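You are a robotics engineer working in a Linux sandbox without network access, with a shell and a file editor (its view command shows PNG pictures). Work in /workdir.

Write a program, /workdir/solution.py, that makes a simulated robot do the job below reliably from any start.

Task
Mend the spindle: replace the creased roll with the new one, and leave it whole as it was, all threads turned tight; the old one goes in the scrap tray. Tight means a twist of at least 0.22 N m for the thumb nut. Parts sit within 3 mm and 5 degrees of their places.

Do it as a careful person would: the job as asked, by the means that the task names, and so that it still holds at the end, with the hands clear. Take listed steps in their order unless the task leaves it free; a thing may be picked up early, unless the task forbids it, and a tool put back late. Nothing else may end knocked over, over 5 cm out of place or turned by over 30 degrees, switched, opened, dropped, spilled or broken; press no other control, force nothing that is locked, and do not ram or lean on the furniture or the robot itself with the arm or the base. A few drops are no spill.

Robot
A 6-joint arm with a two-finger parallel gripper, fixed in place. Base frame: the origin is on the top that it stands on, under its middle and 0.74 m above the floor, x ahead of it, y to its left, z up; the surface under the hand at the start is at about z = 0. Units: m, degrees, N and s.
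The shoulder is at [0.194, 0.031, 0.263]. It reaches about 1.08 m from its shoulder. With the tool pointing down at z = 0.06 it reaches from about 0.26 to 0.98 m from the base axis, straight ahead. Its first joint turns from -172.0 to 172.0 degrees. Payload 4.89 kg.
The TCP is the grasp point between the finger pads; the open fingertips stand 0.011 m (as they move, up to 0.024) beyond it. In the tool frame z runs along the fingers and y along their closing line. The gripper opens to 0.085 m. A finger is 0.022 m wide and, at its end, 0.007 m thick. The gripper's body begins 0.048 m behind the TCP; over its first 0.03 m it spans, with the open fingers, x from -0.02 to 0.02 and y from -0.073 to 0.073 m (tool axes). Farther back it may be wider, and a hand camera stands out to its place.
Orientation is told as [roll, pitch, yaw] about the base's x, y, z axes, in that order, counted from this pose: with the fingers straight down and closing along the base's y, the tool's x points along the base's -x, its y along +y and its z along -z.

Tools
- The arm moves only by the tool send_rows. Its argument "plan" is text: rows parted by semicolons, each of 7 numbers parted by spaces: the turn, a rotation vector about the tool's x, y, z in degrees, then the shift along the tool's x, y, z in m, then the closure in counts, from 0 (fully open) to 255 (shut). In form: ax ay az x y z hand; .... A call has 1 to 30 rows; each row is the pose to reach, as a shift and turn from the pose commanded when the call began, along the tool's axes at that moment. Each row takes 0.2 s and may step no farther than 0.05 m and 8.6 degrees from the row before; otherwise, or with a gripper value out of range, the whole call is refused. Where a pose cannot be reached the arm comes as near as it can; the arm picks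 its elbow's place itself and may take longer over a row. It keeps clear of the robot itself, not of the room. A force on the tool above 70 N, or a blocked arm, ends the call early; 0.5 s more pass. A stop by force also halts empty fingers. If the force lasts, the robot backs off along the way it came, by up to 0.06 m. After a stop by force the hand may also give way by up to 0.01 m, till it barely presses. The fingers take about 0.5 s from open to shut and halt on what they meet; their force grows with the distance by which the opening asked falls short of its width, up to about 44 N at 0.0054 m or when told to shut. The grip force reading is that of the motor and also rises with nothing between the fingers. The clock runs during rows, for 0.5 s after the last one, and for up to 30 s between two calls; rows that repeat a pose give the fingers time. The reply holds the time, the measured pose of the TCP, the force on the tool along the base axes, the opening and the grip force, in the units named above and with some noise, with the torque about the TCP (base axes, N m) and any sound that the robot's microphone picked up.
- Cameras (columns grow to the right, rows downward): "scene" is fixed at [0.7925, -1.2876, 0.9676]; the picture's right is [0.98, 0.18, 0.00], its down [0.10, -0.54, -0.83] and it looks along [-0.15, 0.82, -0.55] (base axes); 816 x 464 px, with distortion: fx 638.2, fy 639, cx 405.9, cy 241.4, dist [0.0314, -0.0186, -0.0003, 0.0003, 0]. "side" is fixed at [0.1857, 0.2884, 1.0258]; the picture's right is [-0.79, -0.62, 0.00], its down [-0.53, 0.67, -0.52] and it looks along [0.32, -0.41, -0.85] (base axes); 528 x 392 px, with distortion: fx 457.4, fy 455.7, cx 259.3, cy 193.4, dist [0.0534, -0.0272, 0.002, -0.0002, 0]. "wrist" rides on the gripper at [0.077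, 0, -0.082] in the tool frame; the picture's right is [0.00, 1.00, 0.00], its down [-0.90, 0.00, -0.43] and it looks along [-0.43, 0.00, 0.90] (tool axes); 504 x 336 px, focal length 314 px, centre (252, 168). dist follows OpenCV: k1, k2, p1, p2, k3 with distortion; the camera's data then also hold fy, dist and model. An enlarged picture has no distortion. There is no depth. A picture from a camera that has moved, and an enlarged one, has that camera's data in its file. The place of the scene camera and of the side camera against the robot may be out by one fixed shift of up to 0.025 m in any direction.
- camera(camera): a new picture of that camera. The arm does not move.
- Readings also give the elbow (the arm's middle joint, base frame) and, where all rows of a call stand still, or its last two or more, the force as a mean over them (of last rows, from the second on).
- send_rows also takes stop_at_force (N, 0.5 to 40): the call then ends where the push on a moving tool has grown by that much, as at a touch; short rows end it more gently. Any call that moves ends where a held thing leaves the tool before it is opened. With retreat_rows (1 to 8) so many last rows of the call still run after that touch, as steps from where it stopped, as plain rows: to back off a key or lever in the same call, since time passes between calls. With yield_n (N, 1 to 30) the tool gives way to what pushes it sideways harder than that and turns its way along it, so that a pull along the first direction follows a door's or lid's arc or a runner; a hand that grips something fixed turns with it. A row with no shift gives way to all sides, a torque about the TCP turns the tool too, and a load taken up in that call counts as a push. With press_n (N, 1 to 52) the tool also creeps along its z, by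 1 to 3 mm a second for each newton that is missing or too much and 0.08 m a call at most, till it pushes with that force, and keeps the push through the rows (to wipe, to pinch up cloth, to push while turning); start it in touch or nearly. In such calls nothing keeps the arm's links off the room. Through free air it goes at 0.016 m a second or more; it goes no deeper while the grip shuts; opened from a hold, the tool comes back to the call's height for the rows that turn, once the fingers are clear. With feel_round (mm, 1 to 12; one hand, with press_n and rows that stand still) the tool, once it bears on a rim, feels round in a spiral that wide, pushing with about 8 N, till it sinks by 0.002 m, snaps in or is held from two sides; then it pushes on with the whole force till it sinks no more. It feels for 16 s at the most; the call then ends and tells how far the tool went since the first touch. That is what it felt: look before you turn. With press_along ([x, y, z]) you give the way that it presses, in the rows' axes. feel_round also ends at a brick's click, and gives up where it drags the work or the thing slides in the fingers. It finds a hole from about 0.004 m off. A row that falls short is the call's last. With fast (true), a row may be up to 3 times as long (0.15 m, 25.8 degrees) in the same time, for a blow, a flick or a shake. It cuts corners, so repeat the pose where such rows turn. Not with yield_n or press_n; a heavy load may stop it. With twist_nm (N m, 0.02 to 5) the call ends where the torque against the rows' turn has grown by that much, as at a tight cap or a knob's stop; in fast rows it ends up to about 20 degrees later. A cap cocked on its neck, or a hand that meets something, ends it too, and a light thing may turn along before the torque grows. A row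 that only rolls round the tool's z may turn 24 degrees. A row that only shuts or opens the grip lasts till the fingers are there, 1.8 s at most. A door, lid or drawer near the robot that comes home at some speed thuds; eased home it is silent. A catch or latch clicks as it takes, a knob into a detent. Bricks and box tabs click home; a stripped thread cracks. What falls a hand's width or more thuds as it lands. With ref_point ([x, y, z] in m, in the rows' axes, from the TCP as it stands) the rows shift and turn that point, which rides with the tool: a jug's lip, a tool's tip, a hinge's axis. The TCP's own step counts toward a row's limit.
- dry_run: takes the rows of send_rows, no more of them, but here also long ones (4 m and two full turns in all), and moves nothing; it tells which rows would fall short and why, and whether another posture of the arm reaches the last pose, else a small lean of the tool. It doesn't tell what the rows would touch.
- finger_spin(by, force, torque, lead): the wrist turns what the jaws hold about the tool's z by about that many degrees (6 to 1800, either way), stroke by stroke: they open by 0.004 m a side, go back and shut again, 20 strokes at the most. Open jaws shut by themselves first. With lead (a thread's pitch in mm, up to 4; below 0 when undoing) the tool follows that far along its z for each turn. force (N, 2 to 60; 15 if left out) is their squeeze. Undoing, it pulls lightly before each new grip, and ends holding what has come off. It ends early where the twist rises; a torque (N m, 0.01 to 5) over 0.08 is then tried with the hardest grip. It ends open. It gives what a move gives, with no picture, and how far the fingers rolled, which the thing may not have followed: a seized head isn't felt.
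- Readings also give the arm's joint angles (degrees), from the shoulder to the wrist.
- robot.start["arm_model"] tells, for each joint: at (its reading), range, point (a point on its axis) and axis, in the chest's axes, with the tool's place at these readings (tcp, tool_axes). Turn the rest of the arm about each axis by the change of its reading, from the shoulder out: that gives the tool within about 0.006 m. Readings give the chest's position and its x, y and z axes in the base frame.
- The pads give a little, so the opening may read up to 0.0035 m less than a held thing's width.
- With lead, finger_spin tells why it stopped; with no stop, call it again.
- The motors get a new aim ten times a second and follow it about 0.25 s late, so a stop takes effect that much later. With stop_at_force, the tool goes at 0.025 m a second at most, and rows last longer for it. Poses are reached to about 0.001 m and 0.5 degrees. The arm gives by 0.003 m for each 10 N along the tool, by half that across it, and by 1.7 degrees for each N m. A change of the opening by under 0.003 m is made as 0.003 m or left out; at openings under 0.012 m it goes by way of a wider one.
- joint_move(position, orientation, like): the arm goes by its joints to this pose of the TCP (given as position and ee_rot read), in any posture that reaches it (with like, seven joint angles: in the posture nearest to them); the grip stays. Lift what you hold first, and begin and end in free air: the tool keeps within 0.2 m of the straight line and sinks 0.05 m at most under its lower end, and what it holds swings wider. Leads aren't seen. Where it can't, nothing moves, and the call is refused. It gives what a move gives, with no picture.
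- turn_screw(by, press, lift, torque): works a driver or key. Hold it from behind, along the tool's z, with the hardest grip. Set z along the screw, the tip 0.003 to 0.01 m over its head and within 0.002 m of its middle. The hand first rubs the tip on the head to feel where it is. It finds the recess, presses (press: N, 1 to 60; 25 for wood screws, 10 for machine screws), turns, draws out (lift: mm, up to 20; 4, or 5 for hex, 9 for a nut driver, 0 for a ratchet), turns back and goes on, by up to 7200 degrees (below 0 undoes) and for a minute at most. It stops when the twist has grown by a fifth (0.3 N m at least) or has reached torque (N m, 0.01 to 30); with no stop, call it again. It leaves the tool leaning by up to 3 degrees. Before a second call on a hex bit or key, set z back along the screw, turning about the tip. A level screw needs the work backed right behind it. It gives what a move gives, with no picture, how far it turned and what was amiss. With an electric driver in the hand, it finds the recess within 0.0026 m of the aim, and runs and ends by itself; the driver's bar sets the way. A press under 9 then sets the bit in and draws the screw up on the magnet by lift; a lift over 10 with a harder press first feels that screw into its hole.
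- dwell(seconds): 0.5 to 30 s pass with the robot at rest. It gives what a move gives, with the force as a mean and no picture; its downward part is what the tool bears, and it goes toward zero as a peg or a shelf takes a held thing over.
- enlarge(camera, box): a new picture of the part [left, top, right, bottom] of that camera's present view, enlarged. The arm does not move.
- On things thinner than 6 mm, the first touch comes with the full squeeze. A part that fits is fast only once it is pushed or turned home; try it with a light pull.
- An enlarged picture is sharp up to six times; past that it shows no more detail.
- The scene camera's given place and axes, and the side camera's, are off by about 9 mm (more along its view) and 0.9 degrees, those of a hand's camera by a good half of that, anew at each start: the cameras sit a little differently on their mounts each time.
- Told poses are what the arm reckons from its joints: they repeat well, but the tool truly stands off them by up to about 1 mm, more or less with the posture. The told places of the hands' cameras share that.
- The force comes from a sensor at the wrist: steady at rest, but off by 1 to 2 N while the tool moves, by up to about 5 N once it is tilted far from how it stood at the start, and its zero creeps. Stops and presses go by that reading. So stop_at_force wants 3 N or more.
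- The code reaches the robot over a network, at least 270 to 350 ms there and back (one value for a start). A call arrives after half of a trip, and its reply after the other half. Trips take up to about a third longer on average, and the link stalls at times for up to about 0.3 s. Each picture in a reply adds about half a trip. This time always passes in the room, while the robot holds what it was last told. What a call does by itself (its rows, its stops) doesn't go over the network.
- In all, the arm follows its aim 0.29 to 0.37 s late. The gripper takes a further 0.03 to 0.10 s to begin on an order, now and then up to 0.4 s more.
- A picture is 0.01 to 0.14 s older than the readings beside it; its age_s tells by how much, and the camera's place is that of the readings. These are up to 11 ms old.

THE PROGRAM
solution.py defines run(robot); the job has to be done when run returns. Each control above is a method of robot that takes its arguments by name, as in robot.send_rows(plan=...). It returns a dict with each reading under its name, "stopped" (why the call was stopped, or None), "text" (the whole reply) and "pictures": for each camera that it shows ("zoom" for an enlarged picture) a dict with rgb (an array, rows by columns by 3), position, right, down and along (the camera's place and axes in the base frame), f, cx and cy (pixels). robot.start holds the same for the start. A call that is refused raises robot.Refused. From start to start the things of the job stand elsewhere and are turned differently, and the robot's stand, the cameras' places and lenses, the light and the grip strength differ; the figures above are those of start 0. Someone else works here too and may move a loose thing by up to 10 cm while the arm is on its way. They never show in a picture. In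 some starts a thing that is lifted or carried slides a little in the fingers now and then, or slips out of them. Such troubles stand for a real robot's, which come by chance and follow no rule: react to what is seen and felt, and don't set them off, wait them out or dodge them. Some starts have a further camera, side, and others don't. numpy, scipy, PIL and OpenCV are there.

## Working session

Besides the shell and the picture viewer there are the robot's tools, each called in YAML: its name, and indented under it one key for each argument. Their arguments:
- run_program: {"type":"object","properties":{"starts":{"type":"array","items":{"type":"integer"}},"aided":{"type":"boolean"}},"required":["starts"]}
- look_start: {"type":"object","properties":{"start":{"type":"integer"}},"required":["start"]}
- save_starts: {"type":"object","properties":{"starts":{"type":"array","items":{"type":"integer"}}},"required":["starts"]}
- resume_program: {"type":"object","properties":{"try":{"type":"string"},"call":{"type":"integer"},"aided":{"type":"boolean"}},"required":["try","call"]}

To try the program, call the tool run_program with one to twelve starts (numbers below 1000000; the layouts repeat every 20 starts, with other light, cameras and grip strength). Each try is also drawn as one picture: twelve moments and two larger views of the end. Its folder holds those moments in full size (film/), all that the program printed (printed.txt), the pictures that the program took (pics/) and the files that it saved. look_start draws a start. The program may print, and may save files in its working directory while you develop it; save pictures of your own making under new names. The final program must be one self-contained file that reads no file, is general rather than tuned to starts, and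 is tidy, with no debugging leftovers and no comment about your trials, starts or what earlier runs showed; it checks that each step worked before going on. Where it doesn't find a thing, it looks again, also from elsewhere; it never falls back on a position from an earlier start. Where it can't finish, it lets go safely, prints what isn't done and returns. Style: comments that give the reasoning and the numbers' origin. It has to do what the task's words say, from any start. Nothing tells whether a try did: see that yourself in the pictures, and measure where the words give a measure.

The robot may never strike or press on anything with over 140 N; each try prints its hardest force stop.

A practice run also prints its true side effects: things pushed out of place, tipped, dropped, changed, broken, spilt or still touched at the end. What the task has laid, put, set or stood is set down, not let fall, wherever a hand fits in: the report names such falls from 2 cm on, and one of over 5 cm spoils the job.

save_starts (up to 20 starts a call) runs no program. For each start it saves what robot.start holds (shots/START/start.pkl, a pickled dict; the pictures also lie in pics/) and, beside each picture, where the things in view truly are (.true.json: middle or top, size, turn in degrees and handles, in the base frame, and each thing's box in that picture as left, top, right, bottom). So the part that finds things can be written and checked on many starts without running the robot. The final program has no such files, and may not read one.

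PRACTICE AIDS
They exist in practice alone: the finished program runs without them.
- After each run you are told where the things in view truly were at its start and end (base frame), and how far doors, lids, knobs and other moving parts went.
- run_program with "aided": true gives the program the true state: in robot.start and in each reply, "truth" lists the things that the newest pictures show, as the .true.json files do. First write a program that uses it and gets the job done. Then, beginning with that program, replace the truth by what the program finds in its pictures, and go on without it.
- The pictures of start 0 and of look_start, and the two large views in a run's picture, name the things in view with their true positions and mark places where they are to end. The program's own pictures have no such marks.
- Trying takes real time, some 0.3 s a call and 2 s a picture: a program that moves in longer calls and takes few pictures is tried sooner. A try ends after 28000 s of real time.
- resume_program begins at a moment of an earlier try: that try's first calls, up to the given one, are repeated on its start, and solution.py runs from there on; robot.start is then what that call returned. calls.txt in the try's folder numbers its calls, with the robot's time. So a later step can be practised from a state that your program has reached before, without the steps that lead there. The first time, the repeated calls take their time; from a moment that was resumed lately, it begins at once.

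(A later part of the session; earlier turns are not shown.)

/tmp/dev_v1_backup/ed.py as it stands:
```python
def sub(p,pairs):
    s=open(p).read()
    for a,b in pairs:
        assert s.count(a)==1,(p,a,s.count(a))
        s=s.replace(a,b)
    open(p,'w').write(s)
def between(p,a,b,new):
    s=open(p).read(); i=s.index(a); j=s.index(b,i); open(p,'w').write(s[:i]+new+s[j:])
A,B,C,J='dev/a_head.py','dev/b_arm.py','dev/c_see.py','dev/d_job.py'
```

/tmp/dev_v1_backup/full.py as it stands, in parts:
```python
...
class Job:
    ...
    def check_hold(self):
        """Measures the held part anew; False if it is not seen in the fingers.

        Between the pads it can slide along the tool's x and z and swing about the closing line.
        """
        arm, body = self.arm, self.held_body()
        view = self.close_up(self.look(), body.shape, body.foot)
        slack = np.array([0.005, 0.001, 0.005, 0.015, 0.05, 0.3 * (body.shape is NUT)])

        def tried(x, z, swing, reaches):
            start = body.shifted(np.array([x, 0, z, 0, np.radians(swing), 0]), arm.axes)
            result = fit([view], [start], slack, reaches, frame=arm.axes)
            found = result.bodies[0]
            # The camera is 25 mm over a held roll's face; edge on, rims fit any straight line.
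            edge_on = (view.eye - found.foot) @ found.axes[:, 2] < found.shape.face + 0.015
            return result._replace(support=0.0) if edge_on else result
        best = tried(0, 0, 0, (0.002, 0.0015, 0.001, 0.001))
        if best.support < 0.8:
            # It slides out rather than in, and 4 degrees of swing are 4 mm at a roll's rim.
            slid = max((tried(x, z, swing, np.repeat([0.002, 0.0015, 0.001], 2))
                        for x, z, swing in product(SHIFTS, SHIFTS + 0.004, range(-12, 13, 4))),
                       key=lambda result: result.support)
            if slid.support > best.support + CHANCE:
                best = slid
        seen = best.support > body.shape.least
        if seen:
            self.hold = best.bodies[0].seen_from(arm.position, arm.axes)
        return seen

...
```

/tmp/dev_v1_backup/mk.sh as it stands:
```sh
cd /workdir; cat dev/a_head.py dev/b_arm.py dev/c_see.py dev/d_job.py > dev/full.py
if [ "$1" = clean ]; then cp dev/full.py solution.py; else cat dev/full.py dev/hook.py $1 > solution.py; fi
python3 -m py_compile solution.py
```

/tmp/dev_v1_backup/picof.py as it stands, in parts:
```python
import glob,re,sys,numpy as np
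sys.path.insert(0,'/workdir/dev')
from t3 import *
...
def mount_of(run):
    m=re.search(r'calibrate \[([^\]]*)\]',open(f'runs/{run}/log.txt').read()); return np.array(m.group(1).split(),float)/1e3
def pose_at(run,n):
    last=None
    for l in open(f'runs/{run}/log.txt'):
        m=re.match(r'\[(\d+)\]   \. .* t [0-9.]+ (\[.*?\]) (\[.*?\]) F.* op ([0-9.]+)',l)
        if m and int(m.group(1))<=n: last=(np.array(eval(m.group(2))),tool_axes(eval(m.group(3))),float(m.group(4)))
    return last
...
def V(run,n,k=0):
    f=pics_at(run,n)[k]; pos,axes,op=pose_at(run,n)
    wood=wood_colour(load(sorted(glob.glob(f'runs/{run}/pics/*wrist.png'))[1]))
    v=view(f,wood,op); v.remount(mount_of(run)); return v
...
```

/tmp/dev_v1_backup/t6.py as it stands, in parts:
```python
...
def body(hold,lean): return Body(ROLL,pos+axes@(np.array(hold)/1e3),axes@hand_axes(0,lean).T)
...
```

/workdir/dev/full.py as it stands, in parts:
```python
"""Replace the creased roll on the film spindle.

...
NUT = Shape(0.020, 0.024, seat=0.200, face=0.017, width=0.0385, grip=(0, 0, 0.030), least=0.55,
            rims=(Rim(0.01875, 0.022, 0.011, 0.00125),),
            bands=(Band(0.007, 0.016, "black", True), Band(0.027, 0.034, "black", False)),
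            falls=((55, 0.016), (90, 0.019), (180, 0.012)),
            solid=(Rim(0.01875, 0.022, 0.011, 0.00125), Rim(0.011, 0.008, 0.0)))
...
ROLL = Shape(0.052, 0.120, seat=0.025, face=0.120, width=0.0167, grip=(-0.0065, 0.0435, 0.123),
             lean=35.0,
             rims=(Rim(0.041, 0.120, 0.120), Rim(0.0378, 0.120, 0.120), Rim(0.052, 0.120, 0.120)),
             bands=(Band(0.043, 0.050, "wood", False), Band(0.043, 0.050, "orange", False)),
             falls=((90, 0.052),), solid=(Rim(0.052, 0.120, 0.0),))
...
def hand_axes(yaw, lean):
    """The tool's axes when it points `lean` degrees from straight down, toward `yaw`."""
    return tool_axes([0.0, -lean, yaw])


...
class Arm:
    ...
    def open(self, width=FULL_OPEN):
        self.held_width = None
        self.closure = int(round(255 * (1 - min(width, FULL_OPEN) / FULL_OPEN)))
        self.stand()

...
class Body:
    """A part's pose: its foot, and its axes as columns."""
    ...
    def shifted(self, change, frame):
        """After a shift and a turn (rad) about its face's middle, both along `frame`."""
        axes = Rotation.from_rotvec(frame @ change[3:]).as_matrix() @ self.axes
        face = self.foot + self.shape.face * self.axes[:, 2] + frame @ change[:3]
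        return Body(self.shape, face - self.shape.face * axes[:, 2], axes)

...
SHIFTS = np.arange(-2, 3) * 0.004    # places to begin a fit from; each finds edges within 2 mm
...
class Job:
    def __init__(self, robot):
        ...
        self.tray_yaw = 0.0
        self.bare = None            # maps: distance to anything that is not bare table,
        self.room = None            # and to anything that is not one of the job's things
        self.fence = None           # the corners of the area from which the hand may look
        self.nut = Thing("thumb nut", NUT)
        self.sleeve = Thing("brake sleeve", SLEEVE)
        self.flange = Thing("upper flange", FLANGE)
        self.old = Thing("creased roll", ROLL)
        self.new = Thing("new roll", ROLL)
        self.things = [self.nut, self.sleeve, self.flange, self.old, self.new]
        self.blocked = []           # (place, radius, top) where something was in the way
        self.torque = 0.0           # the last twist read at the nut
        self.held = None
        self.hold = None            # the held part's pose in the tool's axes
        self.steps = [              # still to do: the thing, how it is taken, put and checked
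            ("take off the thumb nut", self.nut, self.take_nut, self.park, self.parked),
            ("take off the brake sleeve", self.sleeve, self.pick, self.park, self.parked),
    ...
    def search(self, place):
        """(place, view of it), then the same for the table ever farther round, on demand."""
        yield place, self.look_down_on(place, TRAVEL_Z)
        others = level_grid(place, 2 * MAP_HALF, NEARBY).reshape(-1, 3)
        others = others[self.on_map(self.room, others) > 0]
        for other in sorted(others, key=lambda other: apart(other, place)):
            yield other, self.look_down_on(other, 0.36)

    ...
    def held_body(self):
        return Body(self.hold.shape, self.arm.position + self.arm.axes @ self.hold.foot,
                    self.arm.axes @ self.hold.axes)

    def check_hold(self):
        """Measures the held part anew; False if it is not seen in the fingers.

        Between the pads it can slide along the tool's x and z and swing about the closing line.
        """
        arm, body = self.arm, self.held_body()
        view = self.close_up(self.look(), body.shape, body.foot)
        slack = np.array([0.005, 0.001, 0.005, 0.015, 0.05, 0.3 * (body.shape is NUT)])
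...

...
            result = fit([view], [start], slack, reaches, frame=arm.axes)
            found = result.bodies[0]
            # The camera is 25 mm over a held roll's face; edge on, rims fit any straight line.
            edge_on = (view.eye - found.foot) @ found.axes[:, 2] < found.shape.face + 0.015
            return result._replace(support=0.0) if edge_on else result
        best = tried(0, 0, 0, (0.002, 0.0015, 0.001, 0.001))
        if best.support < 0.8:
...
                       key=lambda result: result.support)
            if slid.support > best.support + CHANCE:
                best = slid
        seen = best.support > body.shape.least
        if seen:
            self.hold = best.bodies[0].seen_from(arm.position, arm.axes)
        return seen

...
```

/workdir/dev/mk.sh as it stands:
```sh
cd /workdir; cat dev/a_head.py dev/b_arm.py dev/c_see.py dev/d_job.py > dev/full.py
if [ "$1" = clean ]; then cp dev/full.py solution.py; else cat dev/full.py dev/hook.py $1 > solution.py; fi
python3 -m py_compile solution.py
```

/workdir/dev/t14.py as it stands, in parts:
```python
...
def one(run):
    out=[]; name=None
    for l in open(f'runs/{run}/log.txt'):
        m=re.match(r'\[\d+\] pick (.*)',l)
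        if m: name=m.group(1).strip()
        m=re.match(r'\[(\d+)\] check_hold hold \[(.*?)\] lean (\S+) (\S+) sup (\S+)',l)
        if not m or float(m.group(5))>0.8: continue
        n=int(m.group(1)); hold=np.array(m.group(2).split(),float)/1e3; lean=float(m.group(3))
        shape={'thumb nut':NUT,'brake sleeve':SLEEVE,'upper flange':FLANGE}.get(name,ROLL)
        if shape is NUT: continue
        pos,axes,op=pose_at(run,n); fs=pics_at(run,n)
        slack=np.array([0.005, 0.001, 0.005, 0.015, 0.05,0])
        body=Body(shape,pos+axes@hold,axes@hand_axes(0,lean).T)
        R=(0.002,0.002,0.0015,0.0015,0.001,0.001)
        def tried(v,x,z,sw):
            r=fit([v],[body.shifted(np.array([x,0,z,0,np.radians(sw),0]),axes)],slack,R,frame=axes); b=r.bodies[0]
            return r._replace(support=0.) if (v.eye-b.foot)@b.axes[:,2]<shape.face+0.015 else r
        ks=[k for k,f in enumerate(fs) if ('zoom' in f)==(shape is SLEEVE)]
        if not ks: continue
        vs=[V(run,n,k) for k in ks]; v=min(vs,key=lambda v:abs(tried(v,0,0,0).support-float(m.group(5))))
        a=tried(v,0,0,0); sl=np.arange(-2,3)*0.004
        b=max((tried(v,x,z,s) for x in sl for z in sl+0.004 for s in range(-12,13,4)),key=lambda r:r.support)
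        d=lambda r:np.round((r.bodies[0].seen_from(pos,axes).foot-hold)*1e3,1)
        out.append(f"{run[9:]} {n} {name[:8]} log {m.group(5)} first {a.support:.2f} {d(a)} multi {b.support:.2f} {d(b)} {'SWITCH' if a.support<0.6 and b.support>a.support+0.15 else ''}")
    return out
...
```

```bash
cd /workdir; cat > /tmp/e.py <<'E'
import sys; sys.path.insert(0,'dev')
from ed import *
sub(J,[
("""        def tried(x, z, swing, reaches):
            start = body.shifted(np.array([x, 0, z, 0, np.radians(swing), 0]), arm.axes)
""","""        closing, axis = arm.axes[:, 1], body.axes[:, 2]
        frame = np.column_stack([np.cross(closing, axis), closing, axis])

        def tried(across, down, swing, reaches):
            start = body.shifted(np.array([across, 0, -down, 0, np.radians(swing), 0]), frame)
"""),
("""body.shape is NUT)])

        closing""","""body.shape is NUT)])
        closing"""),
("""            # It slides out rather than in, and 4 degrees of swing are 4 mm at a roll's rim.
            slid = max((tried(x, z, swing, np.repeat([0.002, 0.0015, 0.001], 2))
                        for x, z, swing in product(SHIFTS, SHIFTS + 0.004, range(-12, 13, 4))),
                       key=lambda result: result.support)
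""","""            # The pads reach about 0.02 m down a part, so it can slide that far and still be held;
            # 4 degrees of swing are 4 mm at a roll's rim.
            starts = product(SHIFTS, np.arange(-1, 6) * 0.004, range(-12, 13, 4))
            slid = max((tried(*start, np.repeat([0.002, 0.0015, 0.001], 2)) for start in starts),
                       key=lambda result: result.support)
""")])
E
python3 /tmp/e.py; sh dev/mk.sh; awk 'length>100' dev/full.py
cat > dev/t28.py <<'E'
import sys,time; sys.path.insert(0,'/workdir/dev')
from picof import *
from types import SimpleNamespace as NS
def case(run,n,n0):
    """check_hold at hook call n, starting from the hold that was logged at call n0"""
    L=open(f'runs/{run}/log.txt').read()
    g=lambda k:re.search(rf'\[{k}\] check_hold hold \[(.*?)\] lean (\S+) (\w+) sup \S+ err \[(.*?)\] tilt (\S+)',L).groups()
    foot,lean=np.array(g(n0)[0].split(),float)/1e3,float(g(n0)[1])
    pos,axes,op=pose_at(run,n); v=V(run,n)
    j=Job(NS(start={})); j.arm=NS(position=pos,axes=axes); j.look=lambda *a:v; j.close_up=lambda v,*a:v
    mk=lambda f,l:Body(ROLL,f,hand_axes(0,l).T)
    j.hold=mk(np.array(g(n)[0].split(),float)/1e3,float(g(n)[1])); true=j.held_body().middle-np.array(g(n)[3].split(),float)/1e3
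    j.hold=mk(foot,lean); t=time.time(); ok=j.check_hold(); b=j.held_body()
    print(run,n,'before:',g(n)[2],g(n)[3],'| now:',ok,np.round((b.middle-true)*1e3,1),f'tilt {b.tilt:.0f} true {g(n)[4]}  {time.time()-t:.0f}s',flush=True)
for n in (113,116,121,126,131,133): case('048_start116',n,107)
for run,thing in (('048_start116','new roll'),('048_start114','new roll'),('043_start111','creased roll')):
    L=open(f'runs/{run}/log.txt').read(); i=L.index(('stack ' if thing=='new roll' else 'scrap ')+thing)
    case(run,int(re.search(r'\[(\d+)\] check_hold',L[i:]).group(1)),int(re.findall(r'\[(\d+)\] check_hold',L[:i])[-1]))
E
python3 dev/t28.py
```

```text
048_start116 113 before: False  2.4 -2.9 20.7 | now: True [-1.3 -4.  -0.3] tilt 3 true 3  3s
048_start116 116 before: False  1.5 -0.9 19.6 | now: True [ 0.3  1.6 -0.1] tilt 2 true 2  3s
048_start116 121 before: False -0.8 -2.  21.2 | now: False [-0.8 -2.  21.2] tilt 1 true 3  3s
048_start116 126 before: False  1.1 -0.1 18.6 | now: True [ 1.7  0.3 -0.3] tilt 0 true 0  3s
048_start116 131 before: False -0.1 -1.2 19.6 | now: True [ 1.6 -1.4 -0.2] tilt 1 true 1  3s
048_start116 133 before: False  0.1  0.  19.  | now: True [ 1.1 -0.7 -0.3] tilt 0 true 0  3s
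048_start116 186 before: True  0.5  0.6 -0.6 | now: True [-0.1  1.1 -0.6] tilt 4 true 4  3s
048_start114 137 before: True  0.2 -1.1 -0.5 | now: True [-0.4 -0.5 -0.5] tilt 1 true 1  0s
043_start111 114 before: True  0.5 -0.1 -0.2 | now: True [ 0.8  0.5 -0.2] tilt 4 true 4  3s
```

```bash
cd /workdir && sh dev/mk.sh clean && wc -l solution.py && awk 'length>100' solution.py | head; grep -n -i -E "truth|hook|debug|open\(|pickle|start ?[0-9]|trial" solution.py; python3 -m pyflakes solution.py 2>&1 | head
```

```text
1436 solution.py
257:    def open(self, width=FULL_OPEN):
1048:            arm.open(shape.width + 2 * GAP)
1109:        arm.open(shape.width + 2 * GAP)
1122:                arm.open(shape.width + 2 * GAP)
1150:        arm.open(shape.width + 2 * GAP)
1224:        arm.open(thing.shape.width + 2 * GAP)
1339:        arm.open(NUT.width + 2 * GAP)
1391:        arm.open(thing.shape.width + 2 * GAP)
1423:            arm.open(self.held.shape.width + 2 * GAP)
python3.13: No module named pyflakes
```

```bash
cd /workdir && sed -n 1,420p solution.py
```

```text
"""Replace the creased roll on the film spindle.

The stack, from the base up, is: lower flange, roll, upper flange, brake sleeve, thumb nut.
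The top three are taken off and parked on bare table, the rolls are exchanged, and the stack is
rebuilt. Loose things may be moved or may shift in the fingers, so each is looked at just before
it is gripped, while it is held, and after it is let go.

Units: m, degrees, N. A part's "foot" is the middle of its underside.
"""
from collections import namedtuple
from contextlib import suppress
from dataclasses import dataclass, replace
from itertools import chain, product

import cv2
import numpy as np
from scipy.optimize import least_squares
from scipy.spatial.transform import Rotation

# ---------------------------------------------------------------------------------------------
# The parts. Radii and heights were measured in calibrated close-up pictures and by touch.
# ---------------------------------------------------------------------------------------------

# A cylinder whose outline shows in pictures; with top = bottom it is a plain circle. `lobes` is
# the depth of the thumb nut's six waves.
Rim = namedtuple("Rim", "radius top bottom lobes", defaults=(0.0,))

# A ring on a part's face, from above, that has (or must not have) a colour of View.colours.
Band = namedtuple("Band", "inner outer colour wanted")


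@dataclass(frozen=True)
class Shape:
    radius: float         # overall
    height: float
    seat: float           # height of its foot in the finished stack
    face: float           # height over the foot of the face by which it is found
    rims: tuple
    bands: tuple
    width: float          # the gripper's reading when it is held
    grip: tuple           # the TCP from the foot: ahead, to the left, up
    least: float = 0.45   # a true fit finds at least this share of its rims, a chance fit less
    lean: float = 0.0     # of the hand, about the closing line, when it is held upright
    falls: tuple = ()     # other ways in which it rests: (tilt, height of its middle)
    solid: tuple = ()     # the rims that show when it rests so

    @property
    def size(self):
        """The radius of a ball that holds it, however it lies."""
        return float(np.hypot(self.radius, self.height / 2))


# The small parts are held from above, with the fingertips 6 to 8 mm over whatever is under them.
NUT = Shape(0.020, 0.024, seat=0.200, face=0.017, width=0.0385, grip=(0, 0, 0.030), least=0.55,
            rims=(Rim(0.01875, 0.022, 0.011, 0.00125),),
            bands=(Band(0.007, 0.016, "black", True), Band(0.027, 0.034, "black", False)),
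            falls=((55, 0.016), (90, 0.019), (180, 0.012)),
            solid=(Rim(0.01875, 0.022, 0.011, 0.00125), Rim(0.011, 0.008, 0.0)))
SLEEVE = Shape(0.013, 0.024, seat=0.176, face=0.024, width=0.026, grip=(0, 0, 0.030), least=0.35,
               rims=(Rim(0.013, 0.024, 0.024), Rim(0.0065, 0.024, 0.024)),
               bands=(Band(0.008, 0.012, "orange", False), Band(0.015, 0.019, "black", False)),
               falls=((90, 0.013),), solid=(Rim(0.013, 0.024, 0.0),))
FLANGE = Shape(0.060, 0.047, seat=0.129, face=0.021, width=0.032, grip=(0, 0, 0.050),
               rims=(Rim(0.0597, 0.021, 0.016), Rim(0.016, 0.047, 0.047),
                     Rim(0.0065, 0.047, 0.047)),
               bands=(Band(0.035, 0.056, "orange", True), Band(0.065, 0.080, "orange", False)))
# A roll is wider than the jaws open, so it is pinched by its 14 mm wall. The rod stands 71 mm
# over a seated roll, just where an upright hand has its knuckles; leant back by 35 degrees about
# the closing line, the hand passes beside the rod and the pads still lie along the wall.
ROLL = Shape(0.052, 0.120, seat=0.025, face=0.120, width=0.0167, grip=(-0.0065, 0.0435, 0.123),
             lean=35.0,
             rims=(Rim(0.041, 0.120, 0.120), Rim(0.0378, 0.120, 0.120), Rim(0.052, 0.120, 0.120)),
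             bands=(Band(0.043, 0.050, "wood", False), Band(0.043, 0.050, "orange", False)),
             falls=((90, 0.052),), solid=(Rim(0.052, 0.120, 0.0),))

ROD_TOP = 0.216
ROD_RADIUS = 0.006
PLATE_RADIUS = 0.106     # half the diagonal of the spindle's 0.15 m base plate
TRAY_HALF = 0.085        # outside; it is 0.164 m square inside
TRAY_FLOOR = 0.004
TRAY_RIM = 0.036
LEAFLET_TOP = 0.265      # the tallest thing on the table
PITCH_MM = 1.5           # M10 thread, about six turns long
NUT_START = 0.209        # the nut's foot where it rests on the thread's first turn
TIGHT = 0.22             # N m, from the task
TORQUE = 0.4             # N m aimed at: the nut then holds about 0.35, a safe margin over TIGHT

FALLEN = 30              # a part that is tilted by more does not stand on its foot
TRAVEL_Z = 0.31          # the fingertips, 0.024 m under the TCP, clear everything
UP = np.array([0.0, 0.0, 1.0])


class Unfinished(Exception):
    """The job cannot go on; the message tells why."""


class Lost(Exception):
    """The part in hand has slipped out, or has to be let go; it is looked for and taken anew."""


def turned(yaw, vector):
    """A vector given as (ahead, left, up) of a hand with this yaw, in the base axes."""
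    return Rotation.from_euler("z", yaw, degrees=True).apply(np.asarray(vector, float))


def at(place, z):
    return np.array([place[0], place[1], z])


def unit(vector):
    return vector / np.linalg.norm(vector)


def apart(a, b):
    return float(np.hypot(a[0] - b[0], a[1] - b[1]))


def bearing(place):
    return float(np.degrees(np.arctan2(place[1], place[0])))


def nearest_angle(angle, to):
    return to + (angle - to + 180.0) % 360.0 - 180.0


# ---------------------------------------------------------------------------------------------
# The arm
# ---------------------------------------------------------------------------------------------

FULL_OPEN = 0.085


def tool_axes(angles):
    """The tool's axes (columns) for [roll, pitch, yaw]."""
    return Rotation.from_euler("xyz", angles, degrees=True).as_matrix() @ np.diag([-1.0, 1, -1])


def hand_axes(yaw, lean):
    """The tool's axes when it points `lean` degrees from straight down, toward `yaw`."""
    return tool_axes([0.0, -lean, yaw])


def fingertip(opening):
    """How far the fingertips stand beyond the TCP (found by touching the table)."""
    return float(np.interp(opening, [0.014, 0.026, 0.039, 0.055, 0.085],
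                           [0.0244, 0.0237, 0.0225, 0.020, 0.011]))


class Arm:
    """Moves in the base frame on top of the robot's tool-relative rows."""

    def __init__(self, robot):
        self.robot = robot
        self.state = robot.start
        self.closure = 0
        self.held_width = None     # while a part is held, every move checks that it still is

    @property
    def position(self):
        return np.array(self.state["position"], float)

    @property
    def angles(self):
        """[roll, pitch, yaw], the yaw unwound as the last joint really stands."""
        roll, pitch, yaw = self.state["ee_rot"]
        joints = self.state["joint angles"]
        return np.array([roll, pitch, nearest_angle(yaw, joints[0] - joints[-1])])

    @property
    def axes(self):
        return tool_axes(self.state["ee_rot"])

    @property
    def opening(self):
        return self.state["opening"]

    def note(self, reply):
        """Keeps a reply's readings; tells whether the call was stopped early."""
        self.state = reply
        if "leant on something" in reply["text"]:
            raise Unfinished("the arm has met something")
        if self.held_width is not None and (self.opening < 0.5 * self.held_width
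                                            or "left the tool" in reply["text"]):
            self.held_width = None
            raise Lost
        return bool(reply["stopped"])

    def plan(self, poses):
        """Rows for poses given as (position, tool axes)."""
        here, axes = self.position, self.axes
        rows = []
        for position, goal in poses:
            turn = Rotation.from_matrix(axes.T @ goal).as_rotvec(degrees=True)
            shift = axes.T @ (position - here)
            rows.append(" ".join(f"{v:.5f}" for v in (*turn, *shift)) + f" {self.closure}")
        return "; ".join(rows)

    def send(self, poses, **options):
        return self.note(self.robot.send_rows(plan=self.plan(poses), **options))

    def stand(self, rows=2, **options):
        return self.send([(self.position, self.axes)] * rows, **options)

    def follow(self, corners):
        """Through free air by straight legs; corners are (position, yaw, lean).

        Rows step 0.04 m or 7.5 degrees at most, and the first and last two are shorter.
        """
        path = np.array([np.r_[self.position, self.angles]]
                        + [np.r_[position, 0.0, -lean, yaw] for position, yaw, lean in corners])
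        legs = np.diff(path, axis=0)
        lengths = np.maximum(np.linalg.norm(legs[:, :3], axis=1) / 0.04,
                             np.linalg.norm(legs[:, 3:], axis=1) / 7.5)
        marks = np.r_[0.0, np.cumsum(lengths + 1e-6)]
        count = int(marks[-1]) + 3
        steps = np.minimum(3, np.minimum(np.arange(count) + 1, count - np.arange(count)))
        along = np.cumsum(steps) / steps.sum() * marks[-1]
        rows = np.column_stack([np.interp(along, marks, column) for column in path.T])
        for first in range(0, count, 30):
            if self.send([(row[:3], tool_axes(row[3:])) for row in rows[first:first + 30]]):
                raise Unfinished(f"the arm was stopped on its way ({self.state['stopped']})")

    def travel(self, position, yaw, lean=0.0, over=TRAVEL_Z):
        """Up to the height `over`, across, and down to the position."""
        here = self.position
        self.follow([(at(here, max(over, here[2])), self.angles[2], -self.angles[1]),
                     (at(position, max(over, position[2])), yaw, lean), (position, yaw, lean)])

    def settle(self, position, yaw, lean):
        """Trims the pose: a move ends up to 1 mm and 0.5 degrees off."""
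        for _ in range(3):
            if (np.linalg.norm(position - self.position) < 0.0007
                    and np.abs(self.angles - [0, -lean, yaw]).max() < 0.5):
                break
            self.follow([(position, yaw, lean)])

    def feel_to(self, goal, force, step=0.005):
        """Straight to a position; True if a touch of `force` ended it sooner.

        A stop takes effect 0.3 s late and the arm gives 3 mm for 10 N, so a touch grows by about
        25 N more with steps of 5 mm, and by 10 N with steps of 2 mm.
        """
        while True:
            way = goal - self.position
            count = int(np.linalg.norm(way) / step) + 1
            poses = [(self.position + way * (k + 1) / count, self.axes)
                     for k in range(min(count, 30))]
            if self.send(poses, stop_at_force=force):
                return True
            if count <= 30:
                return False

    def feel(self, z, force, step=0.005):
        """The same, straight up or down to the height z."""
        return self.feel_to(at(self.position, z), force, step)

    def open(self, width=FULL_OPEN):
        self.held_width = None
        self.closure = int(round(255 * (1 - min(width, FULL_OPEN) / FULL_OPEN)))
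        self.stand()

    def shut(self):
        self.closure = 255
        self.stand(3)

    def reaches(self, position, yaw, lean):
        reply = self.robot.dry_run(plan=self.plan([(position, hand_axes(yaw, lean))]))
        return "every row is in reach" in reply["text"]

    def wrist(self, position, axes):
        """Points along the wrist and the forearm's end at a pose of the TCP.

        From the arm's model: the last two axes cross 0.242 m behind the TCP, 0.134 m to the left
        of the arm's plane; the third last lies 0.1 m from there, level, and is 0.14 m long.
        """
        start = self.robot.start
        base = np.add(start["chest position"], start["arm_model"]["point"][0])
        last = position - 0.242 * axes[:, 2]
        plane = bearing(last - base) - np.degrees(np.arcsin(0.134 / max(apart(last, base), 0.134)))
        left = turned(plane, [0, 1, 0])
        bend = last + 0.1 * unit(np.cross(left, axes[:, 2]))
        end = bend - 0.14 * left
        forearm = unit(base + 0.25 * UP - end)      # as flat as it ever lies
        return np.vstack([np.linspace(a, b, 5, endpoint=False)
                          for a, b in ((last, bend), (bend, end), (end, end + 0.08 * forearm))])


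# ---------------------------------------------------------------------------------------------
# Pictures
# ---------------------------------------------------------------------------------------------

def tints(rgb):
    """log(R/G), log(G/B) and log G: a colour cast or a shadow only shifts these."""
    log = np.log(rgb + 4.0)
    return log[..., 0] - log[..., 1], log[..., 1] - log[..., 2], log[..., 1]


def wood_colour(picture):
    """The table's colour, which fills most of a picture and serves as its white balance."""
    rgb = cv2.blur(picture["rgb"].astype(np.float32), (5, 5))[::3, ::3].reshape(-1, 3)
    red, yellow, light = tints(rgb)
    fair = (light > np.log(60)) & (rgb[:, 0] < 250)
    wood = fair & (red > 0.03) & (red < 0.32) & (yellow > 0.05) & (yellow < 0.38)
    for _ in range(4):
        if not wood.any():
            return np.median(rgb, axis=0)
        colour = np.median(rgb[wood], axis=0)
        middle = np.median(red[wood]), np.median(yellow[wood])
        wood = fair & (np.hypot(red - middle[0], yellow - middle[1]) < 0.05)
    return colour


class View:
    """A picture with its camera. `mount` corrects the told camera: a shift and a turn (rad)."""

    def __init__(self, picture, wood=None, mount=(0,) * 6):
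        self.picture = picture
        self.rgb = picture["rgb"].astype(np.float32)
        self.seen = np.ones(self.rgb.shape[:2], np.float32)
        told = np.column_stack([picture["right"], picture["down"], picture["along"]])
        self.told = Rotation.from_matrix(told).as_matrix()
        self.remount(np.asarray(mount, float))
        self.colours = self.classify(wood_colour(picture) if wood is None else wood)

    def remount(self, mount):
        self.eye = np.asarray(self.picture["position"]) + self.told @ mount[:3]
        self.axes = self.told @ Rotation.from_rotvec(mount[3:]).as_matrix()

    def classify(self, wood):
        """Colour masks. Against the wood, the flanges are redder and yellower by 0.45 each,
        the tray is less so by 0.15 and 0.18, and the nut has half its brightness at most."""
        rgb = cv2.GaussianBlur(self.rgb, (0, 0), 1.0)
        red, yellow, light = (a - b for a, b in zip(tints(rgb), tints(wood)))
        glare = rgb[..., 0] > 246      # overexposed wood loses its red first
        masks = {
            "orange": (red > 0.2) & (yellow > 0.15) & (red + yellow > 0.45) & (light > -0.85),
            "black": (light < -0.45) & (red + yellow < -0.05),
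            "grey": (red + yellow < -0.17) & (light > -1.0) & ~glare,
            "wood": ((np.abs(red) < 0.06) & (np.abs(yellow) < 0.08) & (light > -0.7)
                     | glare & (yellow < 0.1)),
        }
        return {name: mask.astype(np.float32) for name, mask in masks.items()}

    def project(self, points):
        """Pixel indices of points in the base frame."""
        local = (np.asarray(points, float) - self.eye) @ self.axes
        depth = np.maximum(local[..., 2], 1e-4)
        x, y = local[..., 0] / depth, local[..., 1] / depth
        if "dist" in self.picture:
            k1, k2, p1, p2, k3 = self.picture["dist"]
            x, y = np.clip(x, -1.2, 1.2), np.clip(y, -1.2, 1.2)    # keep the polynomial tame
            r2 = x * x + y * y
            gain = 1 + r2 * (k1 + r2 * (k2 + r2 * k3))
            x, y = (x * gain + 2 * p1 * x * y + p2 * (r2 + 2 * x * x),
                    y * gain + 2 * p2 * x * y + p1 * (r2 + 2 * y * y))
        f = self.picture["f"]
        return np.stack([self.picture["cx"] - 0.5 + f * x,
                         self.picture["cy"] - 0.5 + self.picture.get("fy", f) * y], axis=-1)

    def pixel_size(self, point):
        return float(np.linalg.norm(point - self.eye)) / self.picture["f"]

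    def share(self, colour, middle, radius):
        """How much of the seen part of a level disc has a colour."""
        grid = level_grid(middle, radius, radius / 20)
        pixels = self.project(grid)
        seen = sample(self.seen, pixels) * (np.linalg.norm(grid - middle, axis=2) <= radius)
        return float((sample(self.colours[colour], pixels) * seen).sum() / max(seen.sum(), 1.0))

    def wood_round(self, middle, radius):
        """How much of a whole level circle is seen to be bare table."""
        circle = np.array([middle + turned(yaw, [radius, 0, 0]) for yaw in range(0, 360, 5)])
        return float(sample(self.colours["wood"] * self.seen, self.project(circle[None])).mean())

    def hide(self, points):
        """Marks what lies behind the convex body with these corners as not seen."""
        pixels = np.clip(self.project(points), -2e4, 2e4).astype(np.int32)
        cv2.fillConvexPoly(self.seen, cv2.convexHull(pixels), 0.0)

    def hide_fingers(self, arm):
        tip, inside = fingertip(arm.opening), arm.opening / 2
        # Sections of a finger: distance from its tip, half its width, its thickness.
        sections = ((-0.001, 0.012, 0.010), (0.015, 0.013, 0.018), (0.060, 0.022, 0.050))
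        for side in (-1, 1):
            corners = np.array([(x, side * y, tip - back) for back, half, thick in sections
                                for x in (-half, half) for y in (inside - 0.0005, inside + thick)])
            self.hide(arm.position + corners @ arm.axes.T)


def sample(image, pixels):
    pixels = np.clip(pixels, -9, 9999).astype(np.float32)
    return cv2.remap(image, pixels[..., 0], pixels[..., 1], cv2.INTER_LINEAR)


def level_grid(middle, half, cell):
    """Points of a level square; rows run along y, columns along x."""
    steps = np.arange(-int(half / cell), int(half / cell) + 1) * cell
    x, y = np.meshgrid(middle[0] + steps, middle[1] + steps)
    return np.dstack([x, y, np.full_like(x, middle[2])])


def mean_over(kernel, image, seen):
    """The mean of the seen part of an image under a kernel, and how much of it is seen."""
    kernel = (kernel / np.abs(kernel).sum()).astype(np.float32)
    share = cv2.filter2D(seen, -1, np.abs(kernel), borderType=cv2.BORDER_CONSTANT)
    total = cv2.filter2D(image * seen, -1, kernel, borderType=cv2.BORDER_CONSTANT)
    return total / np.maximum(share, 0.05), share


def peaks(score, grid, least):
    """(score, place) of the local maxima over `least`, best first."""
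    score = score + 0.001 * cv2.GaussianBlur(score, (0, 0), 5)      # gives a plateau a summit
    tops = (score >= cv2.dilate(score, np.ones((15, 15), np.uint8))) & (score > least)
    found = [(float(score[i, j]), grid[i, j]) for i, j in zip(*np.nonzero(tops))]
    return sorted(found, key=lambda peak: -peak[0])[:40]


def spot(view, shape, foot, half, least=0.3):
    """Where an upright part may stand within `half` of a foot position: (score, foot), best first.
```

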